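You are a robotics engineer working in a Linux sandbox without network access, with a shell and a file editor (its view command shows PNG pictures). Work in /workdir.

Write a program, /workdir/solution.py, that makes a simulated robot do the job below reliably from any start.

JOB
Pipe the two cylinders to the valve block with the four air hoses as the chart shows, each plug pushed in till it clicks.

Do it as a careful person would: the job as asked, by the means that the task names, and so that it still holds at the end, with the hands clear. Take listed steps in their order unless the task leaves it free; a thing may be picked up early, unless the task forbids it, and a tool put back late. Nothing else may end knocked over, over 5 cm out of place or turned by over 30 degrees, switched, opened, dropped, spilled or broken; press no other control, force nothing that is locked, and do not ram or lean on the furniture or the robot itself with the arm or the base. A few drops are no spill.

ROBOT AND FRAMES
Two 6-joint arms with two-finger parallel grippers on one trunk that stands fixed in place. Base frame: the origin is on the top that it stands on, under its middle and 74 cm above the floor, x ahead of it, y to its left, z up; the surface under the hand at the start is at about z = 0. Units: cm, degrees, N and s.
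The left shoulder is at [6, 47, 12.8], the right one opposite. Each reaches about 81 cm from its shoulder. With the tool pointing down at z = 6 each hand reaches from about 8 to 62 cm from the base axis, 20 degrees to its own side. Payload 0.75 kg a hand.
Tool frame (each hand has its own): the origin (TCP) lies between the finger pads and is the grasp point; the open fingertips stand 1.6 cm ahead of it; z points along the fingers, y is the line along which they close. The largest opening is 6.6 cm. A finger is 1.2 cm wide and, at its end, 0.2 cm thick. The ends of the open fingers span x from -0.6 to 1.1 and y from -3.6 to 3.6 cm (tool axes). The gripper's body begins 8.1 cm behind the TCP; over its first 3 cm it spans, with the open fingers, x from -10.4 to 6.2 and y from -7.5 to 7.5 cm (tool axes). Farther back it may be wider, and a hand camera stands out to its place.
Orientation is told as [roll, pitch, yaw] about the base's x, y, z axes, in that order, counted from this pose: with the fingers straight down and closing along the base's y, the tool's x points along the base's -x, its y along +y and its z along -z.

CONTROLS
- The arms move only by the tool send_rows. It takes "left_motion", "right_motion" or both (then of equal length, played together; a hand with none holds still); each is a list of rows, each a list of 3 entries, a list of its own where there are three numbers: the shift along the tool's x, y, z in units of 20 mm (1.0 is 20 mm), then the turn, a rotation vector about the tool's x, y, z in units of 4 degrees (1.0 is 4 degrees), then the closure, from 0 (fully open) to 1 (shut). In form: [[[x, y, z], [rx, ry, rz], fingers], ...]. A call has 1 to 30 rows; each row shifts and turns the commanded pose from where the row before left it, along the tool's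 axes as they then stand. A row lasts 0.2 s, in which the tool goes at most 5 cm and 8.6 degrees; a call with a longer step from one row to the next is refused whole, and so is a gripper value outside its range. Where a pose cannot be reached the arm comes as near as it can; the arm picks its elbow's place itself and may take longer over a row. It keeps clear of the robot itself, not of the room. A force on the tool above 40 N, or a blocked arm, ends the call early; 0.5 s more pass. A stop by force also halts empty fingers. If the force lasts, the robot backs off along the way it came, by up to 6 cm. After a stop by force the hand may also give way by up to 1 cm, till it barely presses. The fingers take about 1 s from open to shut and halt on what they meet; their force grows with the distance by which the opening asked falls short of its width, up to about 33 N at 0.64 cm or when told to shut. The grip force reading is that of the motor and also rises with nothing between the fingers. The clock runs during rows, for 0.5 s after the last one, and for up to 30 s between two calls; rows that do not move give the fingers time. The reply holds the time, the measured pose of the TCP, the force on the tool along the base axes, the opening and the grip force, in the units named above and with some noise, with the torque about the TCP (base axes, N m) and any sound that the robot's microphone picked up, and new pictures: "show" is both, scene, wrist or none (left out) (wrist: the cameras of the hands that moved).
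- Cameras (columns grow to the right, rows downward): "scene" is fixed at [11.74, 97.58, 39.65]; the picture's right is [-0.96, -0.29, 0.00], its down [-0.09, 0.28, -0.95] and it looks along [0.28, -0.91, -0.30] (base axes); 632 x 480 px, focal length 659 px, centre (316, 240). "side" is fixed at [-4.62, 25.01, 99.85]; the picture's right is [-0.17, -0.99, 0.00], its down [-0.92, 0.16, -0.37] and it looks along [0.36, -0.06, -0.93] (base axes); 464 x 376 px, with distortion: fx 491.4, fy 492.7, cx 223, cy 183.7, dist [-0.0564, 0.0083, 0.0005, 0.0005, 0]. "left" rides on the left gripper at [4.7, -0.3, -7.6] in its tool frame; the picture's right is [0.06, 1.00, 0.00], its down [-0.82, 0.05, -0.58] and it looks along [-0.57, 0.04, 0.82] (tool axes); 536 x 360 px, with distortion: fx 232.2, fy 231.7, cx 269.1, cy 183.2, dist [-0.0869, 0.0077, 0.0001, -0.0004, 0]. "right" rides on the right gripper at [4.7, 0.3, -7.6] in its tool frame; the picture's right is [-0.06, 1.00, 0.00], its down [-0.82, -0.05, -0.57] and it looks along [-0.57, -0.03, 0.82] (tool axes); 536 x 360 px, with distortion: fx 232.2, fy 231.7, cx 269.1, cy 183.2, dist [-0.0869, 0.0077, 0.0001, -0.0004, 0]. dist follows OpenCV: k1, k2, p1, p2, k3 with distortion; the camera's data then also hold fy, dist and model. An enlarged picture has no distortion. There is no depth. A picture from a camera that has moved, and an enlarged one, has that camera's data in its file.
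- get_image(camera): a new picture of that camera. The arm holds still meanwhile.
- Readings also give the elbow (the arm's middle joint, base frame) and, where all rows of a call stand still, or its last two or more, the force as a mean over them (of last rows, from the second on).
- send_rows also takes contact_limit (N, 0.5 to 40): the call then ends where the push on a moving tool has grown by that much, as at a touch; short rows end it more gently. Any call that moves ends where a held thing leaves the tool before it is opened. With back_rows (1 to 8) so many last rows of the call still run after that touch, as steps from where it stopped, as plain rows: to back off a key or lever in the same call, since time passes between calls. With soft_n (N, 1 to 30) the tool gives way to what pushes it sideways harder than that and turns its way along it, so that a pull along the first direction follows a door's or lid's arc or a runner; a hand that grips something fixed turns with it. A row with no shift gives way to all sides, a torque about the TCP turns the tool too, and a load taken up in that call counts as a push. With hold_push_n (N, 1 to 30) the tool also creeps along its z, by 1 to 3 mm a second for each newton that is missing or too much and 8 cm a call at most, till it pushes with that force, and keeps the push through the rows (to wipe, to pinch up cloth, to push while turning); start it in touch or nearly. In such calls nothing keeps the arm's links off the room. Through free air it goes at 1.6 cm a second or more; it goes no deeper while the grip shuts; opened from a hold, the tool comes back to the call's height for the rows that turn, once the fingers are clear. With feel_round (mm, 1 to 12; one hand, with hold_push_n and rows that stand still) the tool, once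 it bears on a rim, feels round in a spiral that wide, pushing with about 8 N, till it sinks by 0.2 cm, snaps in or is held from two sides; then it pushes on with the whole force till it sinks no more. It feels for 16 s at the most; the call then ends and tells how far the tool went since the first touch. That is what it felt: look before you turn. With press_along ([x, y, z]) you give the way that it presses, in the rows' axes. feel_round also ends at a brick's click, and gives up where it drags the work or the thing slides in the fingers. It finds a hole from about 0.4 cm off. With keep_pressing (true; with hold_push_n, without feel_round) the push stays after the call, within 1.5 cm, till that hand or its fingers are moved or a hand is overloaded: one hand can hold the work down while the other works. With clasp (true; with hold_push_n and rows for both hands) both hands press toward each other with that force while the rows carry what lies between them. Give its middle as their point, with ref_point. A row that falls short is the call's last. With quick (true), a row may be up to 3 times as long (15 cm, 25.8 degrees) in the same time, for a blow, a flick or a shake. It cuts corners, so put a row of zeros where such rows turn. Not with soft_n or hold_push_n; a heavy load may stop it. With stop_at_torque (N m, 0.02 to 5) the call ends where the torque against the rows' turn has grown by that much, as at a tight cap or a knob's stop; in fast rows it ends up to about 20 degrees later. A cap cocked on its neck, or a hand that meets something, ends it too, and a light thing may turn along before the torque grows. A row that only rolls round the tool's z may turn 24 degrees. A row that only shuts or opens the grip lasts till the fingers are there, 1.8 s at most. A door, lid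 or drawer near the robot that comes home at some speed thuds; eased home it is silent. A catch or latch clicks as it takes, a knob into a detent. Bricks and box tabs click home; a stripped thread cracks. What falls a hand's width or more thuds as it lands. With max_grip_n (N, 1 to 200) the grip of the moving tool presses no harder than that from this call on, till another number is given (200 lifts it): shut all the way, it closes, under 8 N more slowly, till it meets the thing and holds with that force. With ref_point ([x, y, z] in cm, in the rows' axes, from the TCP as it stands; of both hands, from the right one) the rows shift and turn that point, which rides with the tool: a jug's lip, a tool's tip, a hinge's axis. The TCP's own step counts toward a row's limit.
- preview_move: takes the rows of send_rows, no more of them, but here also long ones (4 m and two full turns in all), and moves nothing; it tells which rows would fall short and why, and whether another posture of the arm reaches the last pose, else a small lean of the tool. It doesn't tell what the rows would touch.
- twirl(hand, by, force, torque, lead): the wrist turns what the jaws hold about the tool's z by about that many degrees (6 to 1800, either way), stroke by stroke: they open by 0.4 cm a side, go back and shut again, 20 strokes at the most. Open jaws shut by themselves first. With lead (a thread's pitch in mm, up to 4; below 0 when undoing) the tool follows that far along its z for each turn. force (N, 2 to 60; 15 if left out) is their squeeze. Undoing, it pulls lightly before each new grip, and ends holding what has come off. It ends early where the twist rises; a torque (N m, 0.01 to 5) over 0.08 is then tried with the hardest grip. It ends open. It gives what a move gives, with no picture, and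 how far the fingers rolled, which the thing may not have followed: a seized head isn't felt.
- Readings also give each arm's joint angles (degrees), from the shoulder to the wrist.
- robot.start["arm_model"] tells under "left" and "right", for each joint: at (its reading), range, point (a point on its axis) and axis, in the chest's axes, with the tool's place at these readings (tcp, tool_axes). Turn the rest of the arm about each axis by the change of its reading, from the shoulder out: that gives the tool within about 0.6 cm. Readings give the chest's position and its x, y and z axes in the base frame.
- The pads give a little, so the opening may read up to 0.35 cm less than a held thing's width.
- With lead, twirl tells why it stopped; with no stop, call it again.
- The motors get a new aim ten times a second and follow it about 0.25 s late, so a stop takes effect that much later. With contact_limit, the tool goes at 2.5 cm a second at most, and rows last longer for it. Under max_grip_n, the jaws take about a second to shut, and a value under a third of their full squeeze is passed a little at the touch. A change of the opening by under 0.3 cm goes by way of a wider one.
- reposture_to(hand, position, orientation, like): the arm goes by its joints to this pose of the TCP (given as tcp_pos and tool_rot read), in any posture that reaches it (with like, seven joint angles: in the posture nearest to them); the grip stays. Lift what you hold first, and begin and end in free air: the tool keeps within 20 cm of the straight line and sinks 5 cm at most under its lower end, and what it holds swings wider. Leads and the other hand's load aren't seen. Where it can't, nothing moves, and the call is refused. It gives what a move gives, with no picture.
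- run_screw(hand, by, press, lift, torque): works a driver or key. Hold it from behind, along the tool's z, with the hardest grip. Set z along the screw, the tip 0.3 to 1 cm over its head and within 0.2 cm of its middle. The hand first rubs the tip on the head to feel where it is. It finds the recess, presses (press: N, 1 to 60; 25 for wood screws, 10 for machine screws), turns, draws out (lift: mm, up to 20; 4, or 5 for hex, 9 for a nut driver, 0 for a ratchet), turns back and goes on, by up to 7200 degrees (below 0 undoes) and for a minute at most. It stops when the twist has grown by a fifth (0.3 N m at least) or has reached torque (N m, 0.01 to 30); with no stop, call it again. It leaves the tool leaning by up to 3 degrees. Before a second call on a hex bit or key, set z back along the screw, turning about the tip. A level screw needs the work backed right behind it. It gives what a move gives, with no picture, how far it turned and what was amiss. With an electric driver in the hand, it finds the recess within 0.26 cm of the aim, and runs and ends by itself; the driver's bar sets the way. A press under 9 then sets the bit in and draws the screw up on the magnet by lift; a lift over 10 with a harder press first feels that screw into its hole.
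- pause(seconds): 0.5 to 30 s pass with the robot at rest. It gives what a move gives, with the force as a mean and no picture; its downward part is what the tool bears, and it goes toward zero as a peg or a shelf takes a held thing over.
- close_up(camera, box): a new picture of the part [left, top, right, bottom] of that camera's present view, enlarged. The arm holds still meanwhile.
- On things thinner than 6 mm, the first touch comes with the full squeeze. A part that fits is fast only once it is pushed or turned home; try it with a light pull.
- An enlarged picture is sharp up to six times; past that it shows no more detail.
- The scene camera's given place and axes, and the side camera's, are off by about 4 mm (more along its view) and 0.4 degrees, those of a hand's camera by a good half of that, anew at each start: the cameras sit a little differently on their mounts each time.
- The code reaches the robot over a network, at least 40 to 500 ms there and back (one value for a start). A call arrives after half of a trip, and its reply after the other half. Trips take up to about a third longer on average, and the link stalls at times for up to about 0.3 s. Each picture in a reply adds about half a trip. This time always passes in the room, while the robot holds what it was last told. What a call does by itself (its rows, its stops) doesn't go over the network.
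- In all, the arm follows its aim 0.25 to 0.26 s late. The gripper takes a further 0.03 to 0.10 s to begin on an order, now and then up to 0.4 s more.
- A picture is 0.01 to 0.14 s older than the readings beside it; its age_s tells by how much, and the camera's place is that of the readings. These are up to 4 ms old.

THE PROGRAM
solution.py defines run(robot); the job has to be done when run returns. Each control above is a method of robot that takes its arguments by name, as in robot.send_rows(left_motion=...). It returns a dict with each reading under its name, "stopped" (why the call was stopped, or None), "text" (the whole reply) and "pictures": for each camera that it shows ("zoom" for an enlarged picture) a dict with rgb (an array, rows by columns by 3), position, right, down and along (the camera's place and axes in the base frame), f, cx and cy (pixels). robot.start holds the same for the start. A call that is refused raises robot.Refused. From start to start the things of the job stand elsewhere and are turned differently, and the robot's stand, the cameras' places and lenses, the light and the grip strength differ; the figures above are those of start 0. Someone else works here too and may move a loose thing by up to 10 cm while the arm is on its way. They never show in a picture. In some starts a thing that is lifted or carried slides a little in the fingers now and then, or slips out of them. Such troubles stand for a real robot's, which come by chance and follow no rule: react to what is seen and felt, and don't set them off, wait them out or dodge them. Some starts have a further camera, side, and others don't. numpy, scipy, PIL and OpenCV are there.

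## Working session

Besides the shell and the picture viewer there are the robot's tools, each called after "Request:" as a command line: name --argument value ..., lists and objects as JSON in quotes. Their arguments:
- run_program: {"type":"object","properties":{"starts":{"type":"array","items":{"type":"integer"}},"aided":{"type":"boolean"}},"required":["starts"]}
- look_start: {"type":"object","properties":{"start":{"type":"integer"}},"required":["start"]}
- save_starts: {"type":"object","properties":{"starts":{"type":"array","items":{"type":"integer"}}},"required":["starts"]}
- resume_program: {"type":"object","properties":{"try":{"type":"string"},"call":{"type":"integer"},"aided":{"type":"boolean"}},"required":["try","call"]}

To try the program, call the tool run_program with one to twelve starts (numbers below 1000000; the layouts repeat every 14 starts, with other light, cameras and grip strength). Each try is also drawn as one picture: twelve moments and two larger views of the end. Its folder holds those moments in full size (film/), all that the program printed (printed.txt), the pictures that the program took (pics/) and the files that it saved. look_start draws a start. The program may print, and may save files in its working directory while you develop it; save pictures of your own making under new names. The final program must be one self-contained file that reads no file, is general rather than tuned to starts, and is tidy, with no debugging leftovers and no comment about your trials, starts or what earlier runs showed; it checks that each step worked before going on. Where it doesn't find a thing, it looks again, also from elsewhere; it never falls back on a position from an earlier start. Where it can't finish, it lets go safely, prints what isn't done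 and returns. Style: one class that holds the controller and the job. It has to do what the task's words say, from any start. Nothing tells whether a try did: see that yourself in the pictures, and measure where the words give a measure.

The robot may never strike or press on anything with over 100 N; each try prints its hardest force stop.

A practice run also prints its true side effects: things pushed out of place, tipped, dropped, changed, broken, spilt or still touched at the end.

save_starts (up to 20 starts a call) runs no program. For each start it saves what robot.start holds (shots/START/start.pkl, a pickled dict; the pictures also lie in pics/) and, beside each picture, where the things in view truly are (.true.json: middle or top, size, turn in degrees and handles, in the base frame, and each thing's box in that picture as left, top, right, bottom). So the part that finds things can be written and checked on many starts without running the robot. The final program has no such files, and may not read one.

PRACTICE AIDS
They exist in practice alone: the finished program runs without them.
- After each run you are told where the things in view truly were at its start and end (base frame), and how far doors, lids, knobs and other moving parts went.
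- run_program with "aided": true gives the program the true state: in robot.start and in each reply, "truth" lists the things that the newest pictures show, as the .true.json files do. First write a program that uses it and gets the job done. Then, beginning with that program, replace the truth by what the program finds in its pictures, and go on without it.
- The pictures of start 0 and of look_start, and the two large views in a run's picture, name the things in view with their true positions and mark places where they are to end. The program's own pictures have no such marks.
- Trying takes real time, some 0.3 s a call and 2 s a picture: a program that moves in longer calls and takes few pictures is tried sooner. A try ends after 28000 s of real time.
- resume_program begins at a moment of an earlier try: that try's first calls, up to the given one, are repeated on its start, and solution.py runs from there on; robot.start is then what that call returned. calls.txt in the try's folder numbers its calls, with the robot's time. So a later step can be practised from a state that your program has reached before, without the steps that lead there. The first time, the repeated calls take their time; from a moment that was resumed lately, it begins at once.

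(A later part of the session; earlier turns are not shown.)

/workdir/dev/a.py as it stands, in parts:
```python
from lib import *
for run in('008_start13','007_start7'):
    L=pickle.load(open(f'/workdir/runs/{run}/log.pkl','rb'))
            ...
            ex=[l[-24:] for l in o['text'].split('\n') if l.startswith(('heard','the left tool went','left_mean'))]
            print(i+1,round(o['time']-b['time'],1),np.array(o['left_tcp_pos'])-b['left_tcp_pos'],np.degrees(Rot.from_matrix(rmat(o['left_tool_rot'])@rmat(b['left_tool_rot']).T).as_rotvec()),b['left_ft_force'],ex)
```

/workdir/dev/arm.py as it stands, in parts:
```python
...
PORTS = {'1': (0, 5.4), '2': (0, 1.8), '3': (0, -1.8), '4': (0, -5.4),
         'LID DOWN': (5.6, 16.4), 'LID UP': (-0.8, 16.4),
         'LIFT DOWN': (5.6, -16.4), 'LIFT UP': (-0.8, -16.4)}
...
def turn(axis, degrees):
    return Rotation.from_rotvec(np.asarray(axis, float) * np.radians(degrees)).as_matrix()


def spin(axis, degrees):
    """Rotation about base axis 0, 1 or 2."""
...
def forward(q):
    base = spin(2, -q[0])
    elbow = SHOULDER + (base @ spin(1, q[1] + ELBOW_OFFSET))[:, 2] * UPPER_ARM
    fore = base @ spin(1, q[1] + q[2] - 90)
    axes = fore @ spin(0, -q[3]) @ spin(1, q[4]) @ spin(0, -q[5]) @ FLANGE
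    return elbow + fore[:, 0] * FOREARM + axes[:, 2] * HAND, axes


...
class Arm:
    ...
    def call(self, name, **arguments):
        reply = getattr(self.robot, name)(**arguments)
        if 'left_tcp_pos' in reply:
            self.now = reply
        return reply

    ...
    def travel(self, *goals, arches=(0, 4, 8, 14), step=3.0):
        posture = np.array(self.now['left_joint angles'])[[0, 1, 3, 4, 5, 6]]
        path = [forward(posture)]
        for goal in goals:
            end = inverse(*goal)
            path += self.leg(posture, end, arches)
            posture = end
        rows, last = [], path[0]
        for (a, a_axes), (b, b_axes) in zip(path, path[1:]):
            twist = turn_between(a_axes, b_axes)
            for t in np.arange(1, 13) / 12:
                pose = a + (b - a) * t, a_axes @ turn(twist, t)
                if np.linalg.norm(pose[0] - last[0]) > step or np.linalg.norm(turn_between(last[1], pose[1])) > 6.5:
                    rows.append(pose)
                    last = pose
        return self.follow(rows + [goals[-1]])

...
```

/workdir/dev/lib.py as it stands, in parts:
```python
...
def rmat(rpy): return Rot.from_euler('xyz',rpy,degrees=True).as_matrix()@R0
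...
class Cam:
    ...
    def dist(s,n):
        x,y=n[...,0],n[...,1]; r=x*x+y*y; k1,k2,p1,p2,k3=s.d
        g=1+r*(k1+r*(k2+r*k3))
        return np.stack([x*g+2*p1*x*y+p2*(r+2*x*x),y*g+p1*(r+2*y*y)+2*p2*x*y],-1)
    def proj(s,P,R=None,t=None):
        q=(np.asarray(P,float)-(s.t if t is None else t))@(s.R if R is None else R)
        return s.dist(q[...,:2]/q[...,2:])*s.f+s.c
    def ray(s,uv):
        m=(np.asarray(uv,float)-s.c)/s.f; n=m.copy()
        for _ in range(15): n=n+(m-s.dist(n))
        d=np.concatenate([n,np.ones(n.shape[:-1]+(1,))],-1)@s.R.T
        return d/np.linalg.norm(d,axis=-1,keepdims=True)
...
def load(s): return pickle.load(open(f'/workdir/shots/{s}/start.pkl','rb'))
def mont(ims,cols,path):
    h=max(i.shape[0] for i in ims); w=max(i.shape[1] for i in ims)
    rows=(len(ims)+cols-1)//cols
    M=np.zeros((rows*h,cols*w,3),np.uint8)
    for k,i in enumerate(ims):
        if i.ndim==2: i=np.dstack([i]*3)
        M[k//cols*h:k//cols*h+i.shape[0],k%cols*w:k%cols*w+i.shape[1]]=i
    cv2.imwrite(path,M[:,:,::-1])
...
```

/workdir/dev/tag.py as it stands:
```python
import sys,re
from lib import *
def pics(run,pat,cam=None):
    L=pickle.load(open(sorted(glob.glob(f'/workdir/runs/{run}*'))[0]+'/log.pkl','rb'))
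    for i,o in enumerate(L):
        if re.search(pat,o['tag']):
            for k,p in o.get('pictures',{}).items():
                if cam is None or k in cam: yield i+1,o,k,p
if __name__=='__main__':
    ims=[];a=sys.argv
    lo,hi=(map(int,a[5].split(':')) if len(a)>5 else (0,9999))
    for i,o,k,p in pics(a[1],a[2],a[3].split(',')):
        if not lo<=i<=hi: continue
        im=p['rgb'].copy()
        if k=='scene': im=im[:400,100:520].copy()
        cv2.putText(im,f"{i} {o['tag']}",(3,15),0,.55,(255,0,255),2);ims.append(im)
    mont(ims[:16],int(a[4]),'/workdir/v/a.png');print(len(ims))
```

View /workdir/v/a.png

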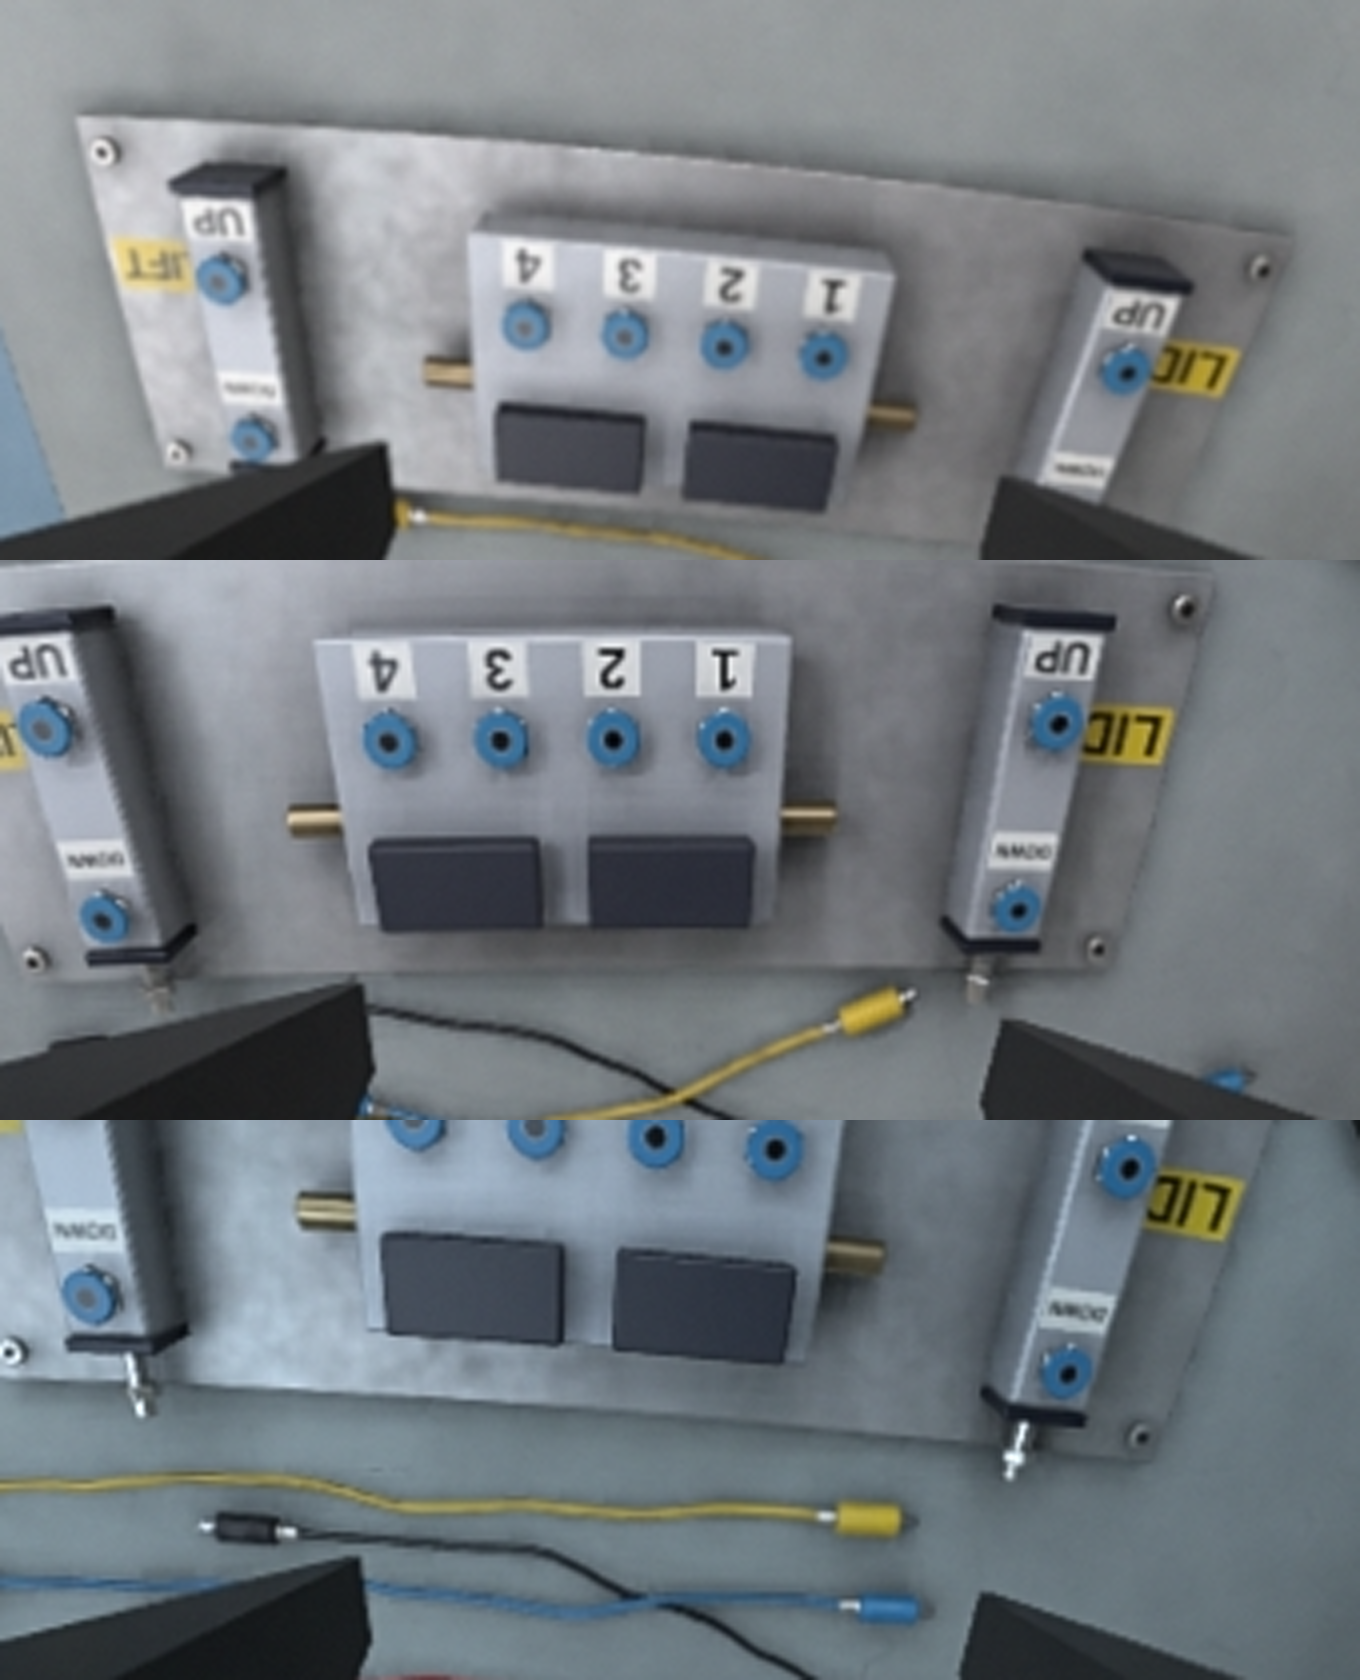

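```bash
cd /workdir/dev; cat > ring0.py <<'E'
from tag import *
import arm
from arm import PORTS,forward,spin,turn
from scipy import ndimage as ndi
PP=np.array([[x,y,4.6] for x,y in PORTS.values()])
def balance(rgb):
    im=rgb.astype(np.float32)+2;lg=np.log(im[::2,::2].reshape(-1,3));lg=lg[(lg.mean(1)>np.log(60))&(lg.max(1)<np.log(250))]
    ch=lg-lg.mean(1,keepdims=True);m=np.median(ch,0)
    for _ in range(3): m=ch[np.linalg.norm(ch-m,axis=1)<.12].mean(0)
    return im/np.exp(m).astype(np.float32)
def rings(im):
    b=cv2.GaussianBlur((im[...,2]-im[...,0])/(im[...,2]+im[...,0]+30),(0,0),.6)
    out=[]
    for th in(.2,.27,.14):
        m=b>th;lab,n=ndi.label(m)
        for k,sl in enumerate(ndi.find_objects(lab)):
            r=lab[sl]==k+1;f=ndi.binary_fill_holes(r);A=f.sum()
            if A<35 or A>3000: continue
            h=f&~r;hl,hn=ndi.label(h)
            if not hn: continue
            h=hl==np.bincount(hl[h]).argmax()
            P=np.argwhere(f);C=np.cov(P.T);e=np.sqrt(np.linalg.eigvalsh(C))
            if e[0]<.4*e[1] or A<.9*4*np.pi*e[0]*e[1] or h.sum()>.35*A: continue
            hd=ndi.binary_dilation(h,iterations=1)&f
            w=np.maximum(np.median(b[sl][r])*.9-b[sl],0)*hd
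            c=np.array(ndi.center_of_mass(w))
            if np.linalg.norm(c-P.mean(0))>e[1]*.9: continue
            c=c[::-1]+[sl[1].start,sl[0].start]
            if all(np.linalg.norm(c-o[:2])>3 for o in out): out.append(np.r_[c,2*e[1]])
    return np.array(out).reshape(-1,3)
def match(c,D,P):
    rays=c.ray(D[:,:2]);dist=np.linalg.norm(P-c.t,axis=1);M=(P-c.t)/dist[:,None];best=(0,)
    for i,r in enumerate(rays):
        for j,m in enumerate(M):
            ang=np.degrees(np.arccos(np.clip(r@m,-1,1)))
            if ang>22: continue
            R1=Rot.align_vectors([r],[m])[0].as_matrix()
            for roll in range(-12,13,3):
                Mm=M@(turn(r,roll)@R1).T;d=np.linalg.norm(Mm[:,None]-rays,axis=2)*dist[:,None]
                tol=.7+.12*np.linalg.norm(P-P[j],axis=1)
                sc=np.maximum(0,1-(d.min(1)/tol)**2).sum()-ang*.01
                if sc>best[0]: best=(sc,[(a,d[a].argmin()) for a in range(8) if d[a].min()<tol[a] and d[:,d[a].argmin()].argmin()==a])
    return best[1]
def data(run,row,pat='^(plate|cal)$'):
    L=pickle.load(open(sorted(glob.glob(f'/workdir/runs/{run}*'))[0]+'/log.pkl','rb'));out=[];ims=[]
    import re
    for o in L:
        if 'left_tcp_pos' in o: last=o
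        if re.search(pat,o['tag']) and 'left' in o.get('pictures',{}):
            p=o['pictures']['left'];c=Cam(p);D=rings(balance(p['rgb']));P=PP+[row,15,0]
            m=match(c,D,P) if len(D)>2 else []
            im=p['rgb'][:200].copy()
            for d in D: cv2.circle(im,(int(d[0]+.5),int(d[1]+.5)),int(d[2]),(255,0,0))
            for a,b in m: cv2.putText(im,str(a),(int(D[b,0]),int(D[b,1])-8),0,.4,(255,0,255))
            ims.append(im)
            if len(m)>=3: out.append(dict(c=c,q=np.array(last['left_joint angles'])[[0,1,3,4,5,6]],P=P[[a for a,b in m]],uv=D[[b for a,b in m],:2],o=last,ids=[a for a,b in m]))
    return out,ims
if __name__=='__main__':
    A={};I=[]
    for run,row in(('012_start10',28.3),('012_start1',18.3),('012_start4',23.3)):
        A[run],ims=data(run,row);I+=ims[:8];print([len(d['P']) for d in A[run]])
    mont(I,3,'/workdir/v/a.png');pickle.dump(A,open('cal.pkl','wb'))
E
python ring0.py
```

```text
[7, 4, 5, 4, 6, 7, 6, 5, 6, 4]
[8, 6, 5, 5, 5, 6, 8, 5, 8, 5, 6, 6]
[7, 4, 5, 5, 4, 6, 8, 3, 6, 5, 6, 5]
scipy/ndimage/_measurements.py:1550: RuntimeWarning: invalid value encountered in scalar divide
  results = [sum_labels(input * grids[dir].astype(float), labels, index) / normalizer
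```

View /workdir/v/a.png

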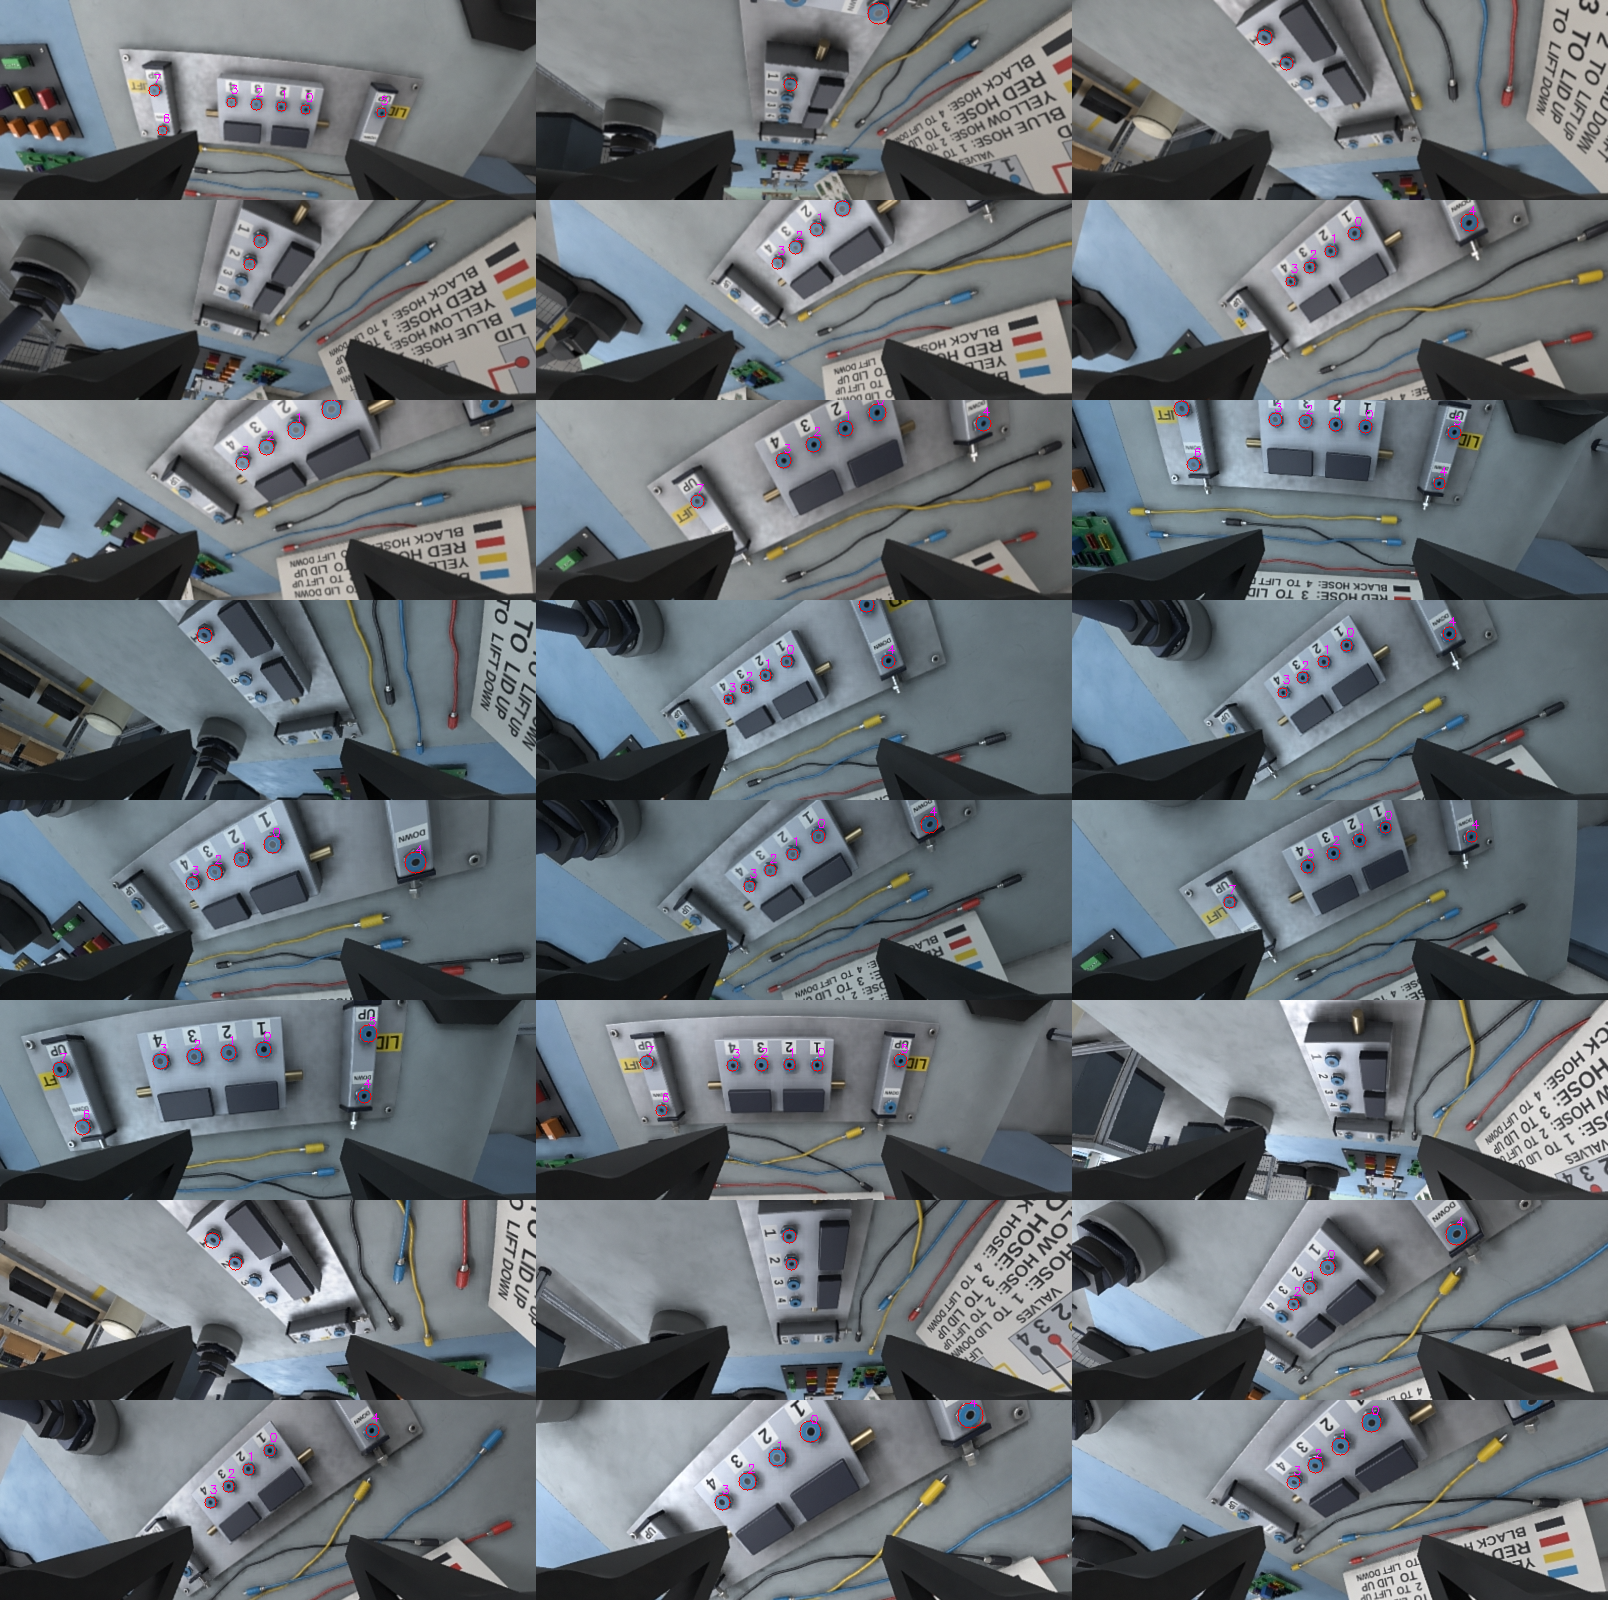

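```bash
cd /workdir/dev; cat > ba0.py <<'E'
from ring0 import *
import ring0
A=pickle.load(open('cal.pkl','rb'))
def links(q):
    base=spin(2,-q[0]);el=arm.SHOULDER+(base@spin(1,q[1]+arm.ELBOW_OFFSET))[:,2]*arm.UPPER_ARM
    fore=base@spin(1,q[1]+q[2]-90);w=el+fore[:,0]*30;f4=fore@spin(0,-q[3]);p,R=forward(q)
    ax=[np.array([0,0,-1.]),base[:,1],base[:,1],-fore[:,0],f4[:,1],-R[:,2]];pt=[arm.SHOULDER,arm.SHOULDER,el,w,w,w]
    cm=[(arm.SHOULDER+el)/2,el+fore[:,0]*15,w+R[:,2]*7-R[:,0]*1.0];m=[.8,.7,.9];own=[0,0,1,2,2,2]
    return np.array([sum(m[k]*np.cross(cm[k]-pt[j],[0,0,-9.81])@ax[j]/100 for k in range(own[j],3)) for j in range(6)])
def cam(d,x,mode):
    q=d['q'];dq=x[:6].copy()
    if 'g' in mode: dq+=x[12:18]*d['tau']
    if 'b' in mode: dq+=x[18:24]*np.tanh(d['tau']/.05)
    if 's' in mode: dq+=x[24:30]*np.radians(q-[60,0,90,0,90,50])
    if 'm' in mode: dq+=x[30:36]*d['dir']
    p0,R0=forward(q);p1,R1=forward(q+dq);c=d['c']
    t=R0.T@(c.t-p0)+x[6:9];R=rv(np.radians(x[9:12]))@R0.T@c.R
    return p1+R1@t,R1@R
def fit(D,mode,free=False):
    sig=np.r_[[4]*6,[.25]*3,[.3]*3,[1]*6,[1]*6,[2]*6,[1]*6,[.05]*2,[.01]*3]
    def res(x):
        r=[]
        for d in D:
            t,R=cam(d,x,mode);P=d['P'].copy();i=np.array(d['ids'])
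            P[i>=4,1]+=x[38]*np.sign(P[i>=4,1]-15)*100;P[(i==4)|(i==6),0]+=x[39]*100;P[(i==5)|(i==7),0]+=x[40]*100
            r.append((d['c'].proj(P+[x[36],x[37],0],R,t)-d['uv']).ravel())
        return np.r_[np.concatenate(r)/.3,x/sig]
    s=least_squares(res,np.zeros(41),loss='soft_l1',f_scale=3,x_scale=sig);r=s.fun[:-41]*.3
    return s.x,r
if __name__=='__main__':
  for run,D in A.items():
    D[:]=[d for d in D if np.isfinite(d['uv']).all()]
    prev=None
    for d in D: d['tau']=links(d['q']);d['dir']=np.sign(d['q']-prev) if prev is not None else np.zeros(6);prev=d['q']
    print(run)
    for d in D:
        c=d['c'];s=least_squares(lambda x:np.r_[(c.proj(d['P'],rv(np.radians(x[3:]))@c.R,c.t+x[:3])-d['uv']).ravel()/.2,x/4],np.zeros(6))
        print('  ',d['q'].round(),len(d['P']),s.x,'rms',(np.sqrt((s.fun[:-6]**2).mean())*.2).round(2))
    for mode in('','g','b','s','m','gb','gs','gbsm'):
        x,r=fit(D,mode);print(mode.ljust(5),'rms',np.sqrt((r**2).mean()).round(2),'dq',x[:6],'cam',x[6:12],'lay',x[38:]*100,*[(k,x[a:a+6]) for k,a in(('g',12),('b',18),('s',24),('m',30)) if k in mode])
E
python ba0.py
```

```text
012_start10
   [ 62.  -2.  79.  -0. 104.  62.] 7 [-1.33 -1.66 -0.46 -2.28 -4.64  1.55] rms 0.15
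   [ 30. -23. 112.  24.  74. -19.] 4 [ 0.73 -0.86  0.4   0.54 -0.37  2.8 ] rms 0.03
   [ 31.   2.  79.  18. 101.  -6.] 5 [ 3.08 -0.91 -0.99  0.35  3.22  2.71] rms 0.15
   [ 51. -27. 125.   4.  53.   9.] 4 [ 0.25 -1.07  0.85 -2.43 -0.22  0.73] rms 0.03
   [ 54.  23.  53.   1. 111.  23.] 6 [-0.53 -1.62 -0.72 -1.27 -3.07  1.65] rms 0.1
   [54.  3. 87. -5. 92. 51.] 7 [-1.02 -1.29 -0.46 -2.17 -4.71  0.64] rms 0.16
   [ 68. -26. 129. -22.  50.  60.] 6 [-1.73 -1.17  0.12 -4.34 -3.28 -1.93] rms 0.06
   [ 65.  36.  35.  -9. 117.  82.] 5 [-2.24 -1.8  -1.08 -1.87 -6.97  1.07] rms 0.08
   [ 79.  -9. 112. -30.  75. 100.] 6 [-1.72 -1.8   0.18 -3.88 -2.73 -1.67] rms 0.06
   [ 78.  10.  71. -20.  98. 102.] 4 [-1.8  -1.81 -0.4  -3.67 -4.48  0.02] rms 0.04
      rms 0.35 dq [ 1.13 -0.18  0.2  -2.59 -4.97  2.28] cam [ 0.01 -0.38 -0.01 -0.59  0.12  0.1 ] lay [ 0.15  0.03 -0.01]
g     rms 0.32 dq [ 1.2   0.03  1.66 -2.64 -4.78  2.32] cam [ 0.06 -0.33 -0.09 -0.33 -0.02  0.06] lay [ 0.12  0.01 -0.  ] ('g', array([ 0.  , -0.01, -0.4 ,  0.37,  0.09,  0.46]))
b     rms 0.34 dq [ 1.1  -0.08  0.17 -2.62 -4.91  2.25] cam [-0.02 -0.36 -0.04 -0.52  0.18  0.09] lay [ 0.13  0.01 -0.  ] ('b', array([ 0.  , -0.01,  0.01,  0.  , -0.06,  0.16]))
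s     rms 0.33 dq [ 1.16 -0.18  0.35 -2.52 -4.77  2.28] cam [ 0.05 -0.33 -0.05 -0.31 -0.01  0.07] lay [ 0.09 -0.03 -0.01] ('s', array([ 0.03, -0.04, -0.24, -0.43, -0.09, -0.15]))
m     rms 0.33 dq [ 1.13 -0.11  0.27 -2.62 -4.98  2.26] cam [-0.04 -0.32  0.   -0.48  0.12  0.1 ] lay [ 0.1  -0.01 -0.  ] ('m', array([-0.02,  0.03,  0.01, -0.03,  0.06,  0.03]))
gb    rms 0.31 dq [ 1.16  0.05  1.27 -2.63 -4.73  2.26] cam [ 0.04 -0.32 -0.1  -0.3   0.05  0.06] lay [ 0.12 -0.   -0.  ] ('g', array([ 0.  , -0.01, -0.33,  0.53,  0.05,  0.01])) ('b', array([ 0.  ,  0.  ,  0.08, -0.04, -0.02,  0.26]))
gs    rms 0.34 dq [ 1.4  -0.8   3.44 -2.63 -4.92  2.52] cam [ 0.12 -0.32 -0.14 -0.22 -0.11  0.05] lay [ 0.09 -0.02 -0.01] ('g', array([-0.  ,  0.1 , -0.73,  0.34, -0.05,  0.46])) ('s', array([ 0.23, -0.89, -0.47, -0.02, -0.48,  0.04]))
gbsm  rms 0.28 dq [ 1.23 -0.46  4.27 -2.62 -4.56  2.29] cam [ 0.06 -0.35 -0.22 -0.01 -0.15  0.05] lay [ 0.09 -0.03 -0.  ] ('g', array([-0.  ,  0.15, -1.16,  1.28, -0.44,  0.01])) ('b', array([-0.  , -0.03,  0.25, -0.09,  0.13,  0.34])) ('s', array([ 0.6 , -1.71, -0.62,  0.63, -0.59,  0.21])) ('m', array([-0.06,  0.57,  0.74, -0.02,  0.51,  0.11]))
012_start1
   [ 62.  -2.  79.  -0. 104.  62.] 8 [ 0.4  -0.16 -0.26  0.68 -1.69  1.46] rms 0.26
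   [ 37. -19. 101.  17.  97.   5.] 6 [-0.11  0.18 -0.47  1.67 -1.74  1.31] rms 0.17
   [ 46.   1.  77.  15. 109.  11.] 5 [ 2.37 -0.67 -0.69  2.81  2.18  1.37] rms 0.1
   [ 51. -33. 127.  12.  66.  20.] 5 [-0.45 -0.09 -0.37  0.88 -3.23  0.49] rms 0.04
   [ 77. -24. 107.  -8.  85.  38.] 5 [-0.43 -0.02 -0.21 -0.91 -3.49  0.98] rms 0.04
   [ 70.  20.  51.  -1. 119.  39.] 6 [ 0.29 -0.23 -0.18  0.41 -1.8   1.65] rms 0.16
   [56. -2. 92.  5. 98. 47.] 8 [ 0.06 -0.31 -0.26  1.53 -2.3   0.79] rms 0.16
   [ 93. -34. 124. -23.  73.  57.] 5 [-0.14 -0.34  0.01 -1.8  -2.55  0.45] rms 0.04
   [ 59. -24. 122.   7.  64.  61.] 8 [-0.1  -0.31 -0.19  0.98 -2.18  0.26] rms 0.31
   [ 68.  24.  60.  -2. 114.  89.] 5 [-0.75 -0.68 -0.36  1.45 -4.14  1.16] rms 0.26
   [ 80. -11.  91. -10. 101.  94.] 6 [ 0.27 -0.32  0.08 -0.36 -2.13  1.37] rms 0.17
   [ 88. -24. 125. -24.  64. 105.] 6 [-0.07 -0.43  0.33 -1.41 -1.72  0.15] rms 0.14
      rms 0.32 dq [ 1.26 -0.16 -0.25 -2.89 -0.54  2.11] cam [-0.04 -0.1   0.09 -0.57  0.12  0.02] lay [0.1  0.01 0.01]
g     rms 0.26 dq [ 1.21 -0.12  0.44 -2.96 -0.17  2.03] cam [ 0.01 -0.    0.16 -0.32 -0.11  0.01] lay [0.12 0.02 0.01] ('g', array([-0.  , -0.01, -0.24,  0.88,  0.54,  0.23]))
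b     rms 0.31 dq [ 1.3  -0.26 -0.22 -2.89 -0.56  2.15] cam [-0.06 -0.13  0.14 -0.64  0.13  0.03] lay [0.11 0.01 0.  ] ('b', array([ 0.  , -0.02, -0.01,  0.02,  0.04,  0.07]))
s     rms 0.26 dq [ 1.21  0.03 -0.64 -2.93 -0.04  2.02] cam [ 0.03  0.01  0.14 -0.32 -0.07  0.01] lay [0.13 0.02 0.01] ('s', array([-0.06,  0.06,  0.08, -0.56, -0.03, -0.  ]))
m     rms 0.31 dq [ 1.34 -0.26 -0.19 -2.91 -0.56  2.17] cam [-0.05 -0.11  0.08 -0.6   0.16  0.03] lay [0.12 0.02 0.01] ('m', array([-0.01,  0.09,  0.04, -0.02, -0.  ,  0.03]))
gb    rms 0.25 dq [ 1.27  0.02 -0.4  -2.95 -0.05  2.05] cam [-0.01  0.05  0.16 -0.24 -0.05 -0.01] lay [0.12 0.02 0.01] ('g', array([ 0.  , -0.  , -0.06,  1.13,  0.26, -0.  ])) ('b', array([ 0.  ,  0.  , -0.02, -0.06,  0.03,  0.06]))
gs    rms 0.24 dq [ 1.22 -0.73  0.45 -2.9  -0.04  2.01] cam [ 0.01  0.    0.23 -0.36 -0.08 -0.01] lay [0.13 0.02 0.01] ('g', array([ 0.  ,  0.13, -0.3 , -0.34,  0.62,  0.41])) ('s', array([-0.04, -0.62,  0.13, -0.88,  0.02, -0.06]))
gbsm  rms 0.23 dq [ 1.47 -0.48 -0.12 -2.91 -0.11  2.25] cam [-0.04  0.05  0.17 -0.29  0.08 -0.02] lay [0.13 0.02 0.  ] ('g', array([ 0.  ,  0.08, -0.12,  0.37,  0.25, -0.  ])) ('b', array([-0.  , -0.03, -0.01, -0.09,  0.04,  0.14])) ('s', array([-0.03, -0.79, -0.24, -0.57, -0.21, -0.03])) ('m', array([ 0.02,  0.08,  0.04,  0.03, -0.03, -0.02]))
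012_start4
   [ 62.  -2.  79.  -0. 104.  62.] 7 [ 0.5  -0.01 -0.53  3.01 -1.93 -2.49] rms 0.15
   [ 31. -32. 125.  22.  71. -19.] 4 [ 0.32  0.13 -0.65  2.6  -2.37 -3.36] rms 0.02
   [ 41.   9.  67.  14. 112.   6.] 5 [ 1.7   0.26 -0.83  1.51  1.18 -2.57] rms 0.06
   [ 48.  -4. 101.  10.  80.  12.] 5 [ 1.45  0.12 -0.41  2.48  0.71 -3.7 ] rms 0.08
   [ 64. -34. 129.  -4.  54.  26.] 4 [ 1.6  -0.12  0.26  3.53 -0.63 -2.52] rms 0.02
   [ 64.  27.  51.  -4. 116.  37.] 6 [ 0.86 -0.09 -0.37  2.64 -0.35 -2.53] rms 0.16
   [61. -3. 94. -5. 91. 58.] 8 [ 0.57  0.22 -0.47  2.91 -1.79 -3.02] rms 0.17
   [106. -32. 135. -46.  68.  70.] 3 [ 2.06 -0.28  1.05  1.64 -0.95 -2.1 ] rms 0.04
   [ 61. -30. 127.  -7.  62.  77.] 6 [ 1.11  0.34 -0.47  3.16 -1.24 -2.99] rms 0.15
   [ 70.  29.  48.  -7. 112.  88.] 5 [-0.13  0.14 -0.65  3.04 -2.65 -2.07] rms 0.19
   [ 88. -10. 112. -30.  80. 108.] 6 [ 1.01  0.17 -0.1   2.75 -2.4  -2.46] rms 0.17
   [121. -14. 126. -44.  92. 132.] 5 [ 1.14  0.11  0.15  1.38 -3.23 -2.58] rms 0.13
      rms 0.19 dq [ 0.78  0.07  0.11 -2.48  1.18 -2.33] cam [-0.24 -0.09  0.2  -0.36 -0.24 -0.  ] lay [ 0.11  0.01 -0.01]
g     rms 0.19 dq [ 0.78  0.41  0.41 -2.45  1.15 -2.31] cam [-0.19 -0.09  0.19 -0.35 -0.27  0.  ] lay [ 0.1   0.01 -0.  ] ('g', array([-0.  , -0.04, -0.11, -0.33, -0.09, -0.49]))
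b     rms 0.19 dq [ 0.79  0.08  0.07 -2.46  1.19 -2.32] cam [-0.21 -0.1   0.21 -0.37 -0.28 -0.01] lay [ 0.1   0.01 -0.  ] ('b', array([ 0.  ,  0.  ,  0.  , -0.01,  0.  , -0.14]))
s     rms 0.2 dq [ 0.77  0.24 -0.1  -2.49  1.09 -2.32] cam [-0.23 -0.12  0.2  -0.43 -0.22  0.01] lay [ 0.11  0.01 -0.01] ('s', array([-0.16, -0.15,  0.07,  0.17,  0.11, -0.07]))
m     rms 0.19 dq [ 0.71  0.05  0.13 -2.47  1.17 -2.43] cam [-0.22 -0.1   0.2  -0.37 -0.26 -0.  ] lay [ 0.11  0.01 -0.01] ('m', array([0.02, 0.02, 0.  , 0.01, 0.01, 0.03]))
gb    rms 0.19 dq [ 0.76  0.43  0.11 -2.44  1.19 -2.34] cam [-0.19 -0.09  0.2  -0.35 -0.29 -0.01] lay [ 0.11  0.01 -0.  ] ('g', array([ 0.  , -0.05, -0.06, -0.3 , -0.23, -0.  ])) ('b', array([ 0.  ,  0.03,  0.01, -0.  ,  0.03, -0.11]))
gs    rms 0.18 dq [ 0.78  1.52 -0.24 -2.49  1.15 -2.31] cam [-0.21 -0.07  0.18 -0.36 -0.18  0.01] lay [0.11 0.01 0.  ] ('g', array([-0.  , -0.24,  0.01, -1.13, -0.38,  0.24])) ('s', array([-0.14,  0.99,  0.02, -0.41, -0.07, -0.04]))
gbsm  rms 0.18 dq [ 0.69  2.29 -0.33 -2.49  1.05 -2.47] cam [-0.2  -0.05  0.14 -0.38 -0.18  0.01] lay [0.12 0.01 0.  ] ('g', array([-0.  , -0.42,  0.04, -1.72, -0.41,  0.01])) ('b', array([ 0.  ,  0.14, -0.02,  0.04,  0.01,  0.07])) ('s', array([-0.21,  1.86,  0.02, -0.53, -0.01, -0.03])) ('m', array([ 0.01,  0.03,  0.03, -0.01,  0.02,  0.09]))
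```

```bash
cd /workdir/dev
python - <<'E'
from tag import *
from arm import forward
ims=[]
for r in('008_start13','011_start1','011_start10'):
    n=0
    for i,o,k,p in pics(r,'^(hplug|held)'):
        n+=1
        if n%3==2: 
            im=p['rgb'].copy();cv2.putText(im,f"{r} {i} {o['tag']}",(3,15),0,.55,(255,0,255),2);ims.append(im)
print(len(ims));mont(ims[:15],3,'/workdir/v/a.png')
L=pickle.load(open('/workdir/runs/011_start1/log.pkl','rb'));E=[]
for o in L:
    if 'left_tcp_pos' in o:
        p,R=forward(np.array(o['left_joint angles'])[[0,1,3,4,5,6]]);E.append(np.r_[p-o['left_tcp_pos'],Rot.from_matrix(R.T@rmat(o['left_tool_rot'])).as_rotvec(degrees=True)])
E=np.array(E);print(E.mean(0),E.std(0),abs(E).max(0));print(L[3]['text'] if 'left_tcp_pos' in L[3] else L[1]['text']);print(L[1]['left_joint angles'],L[1]['left_tcp_pos'],L[1]['left_tool_rot'])
E
```

```text
15
[-0.01  0.01 -0.01  0.   -0.06 -0.04] [0.02 0.02 0.03 0.05 0.04 0.05] [0.06 0.06 0.07 0.11 0.16 0.17]
time: 4.1
left_tcp_pos: [21.95, 17.25, 29.73]
left_tool_rot: [0.8, 0.0, -0.1]
left_ft_force: [-1.4, 4.1, -2.9]
left_wrist_torque: [0.11, 0.1, 0.0]
left_gripper_width: 6.62
left_gripper_force: 0.0
left_joint angles: [62.0, -2.3, 0.0, 79.4, -0.4, 103.6, 61.7]
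left_elbow: [8.3, 42.9, 42.85]
right_tcp_pos: [25.19, -40.06, 24.93]
right_tool_rot: [-0.2, -0.2, -0.2]
right_ft_force: [2.7, 0.9, 2.0]
right_wrist_torque: [0.08, -0.05, 0.01]
right_gripper_width: 6.59
right_gripper_force: 0.1
right_joint angles: [20.1, -29.3, 0.0, 113.5, -0.2, 95.7, 20.2]
right_elbow: [-2.95, -50.39, 42.19]
left joints allow a turn about the tool's z of: [230.0, -110.0]
chest position: [0.01, -0.01, 12.78]
chest axes: [[1.0, 0.0, 0.0], [0.0, 1.0, 0.0], [0.0, 0.0, 1.0]]
[62.0, -2.3, 0.0, 79.4, -0.4, 103.6, 61.7] [21.95, 17.25, 29.73] [0.8, 0.0, -0.1]
```

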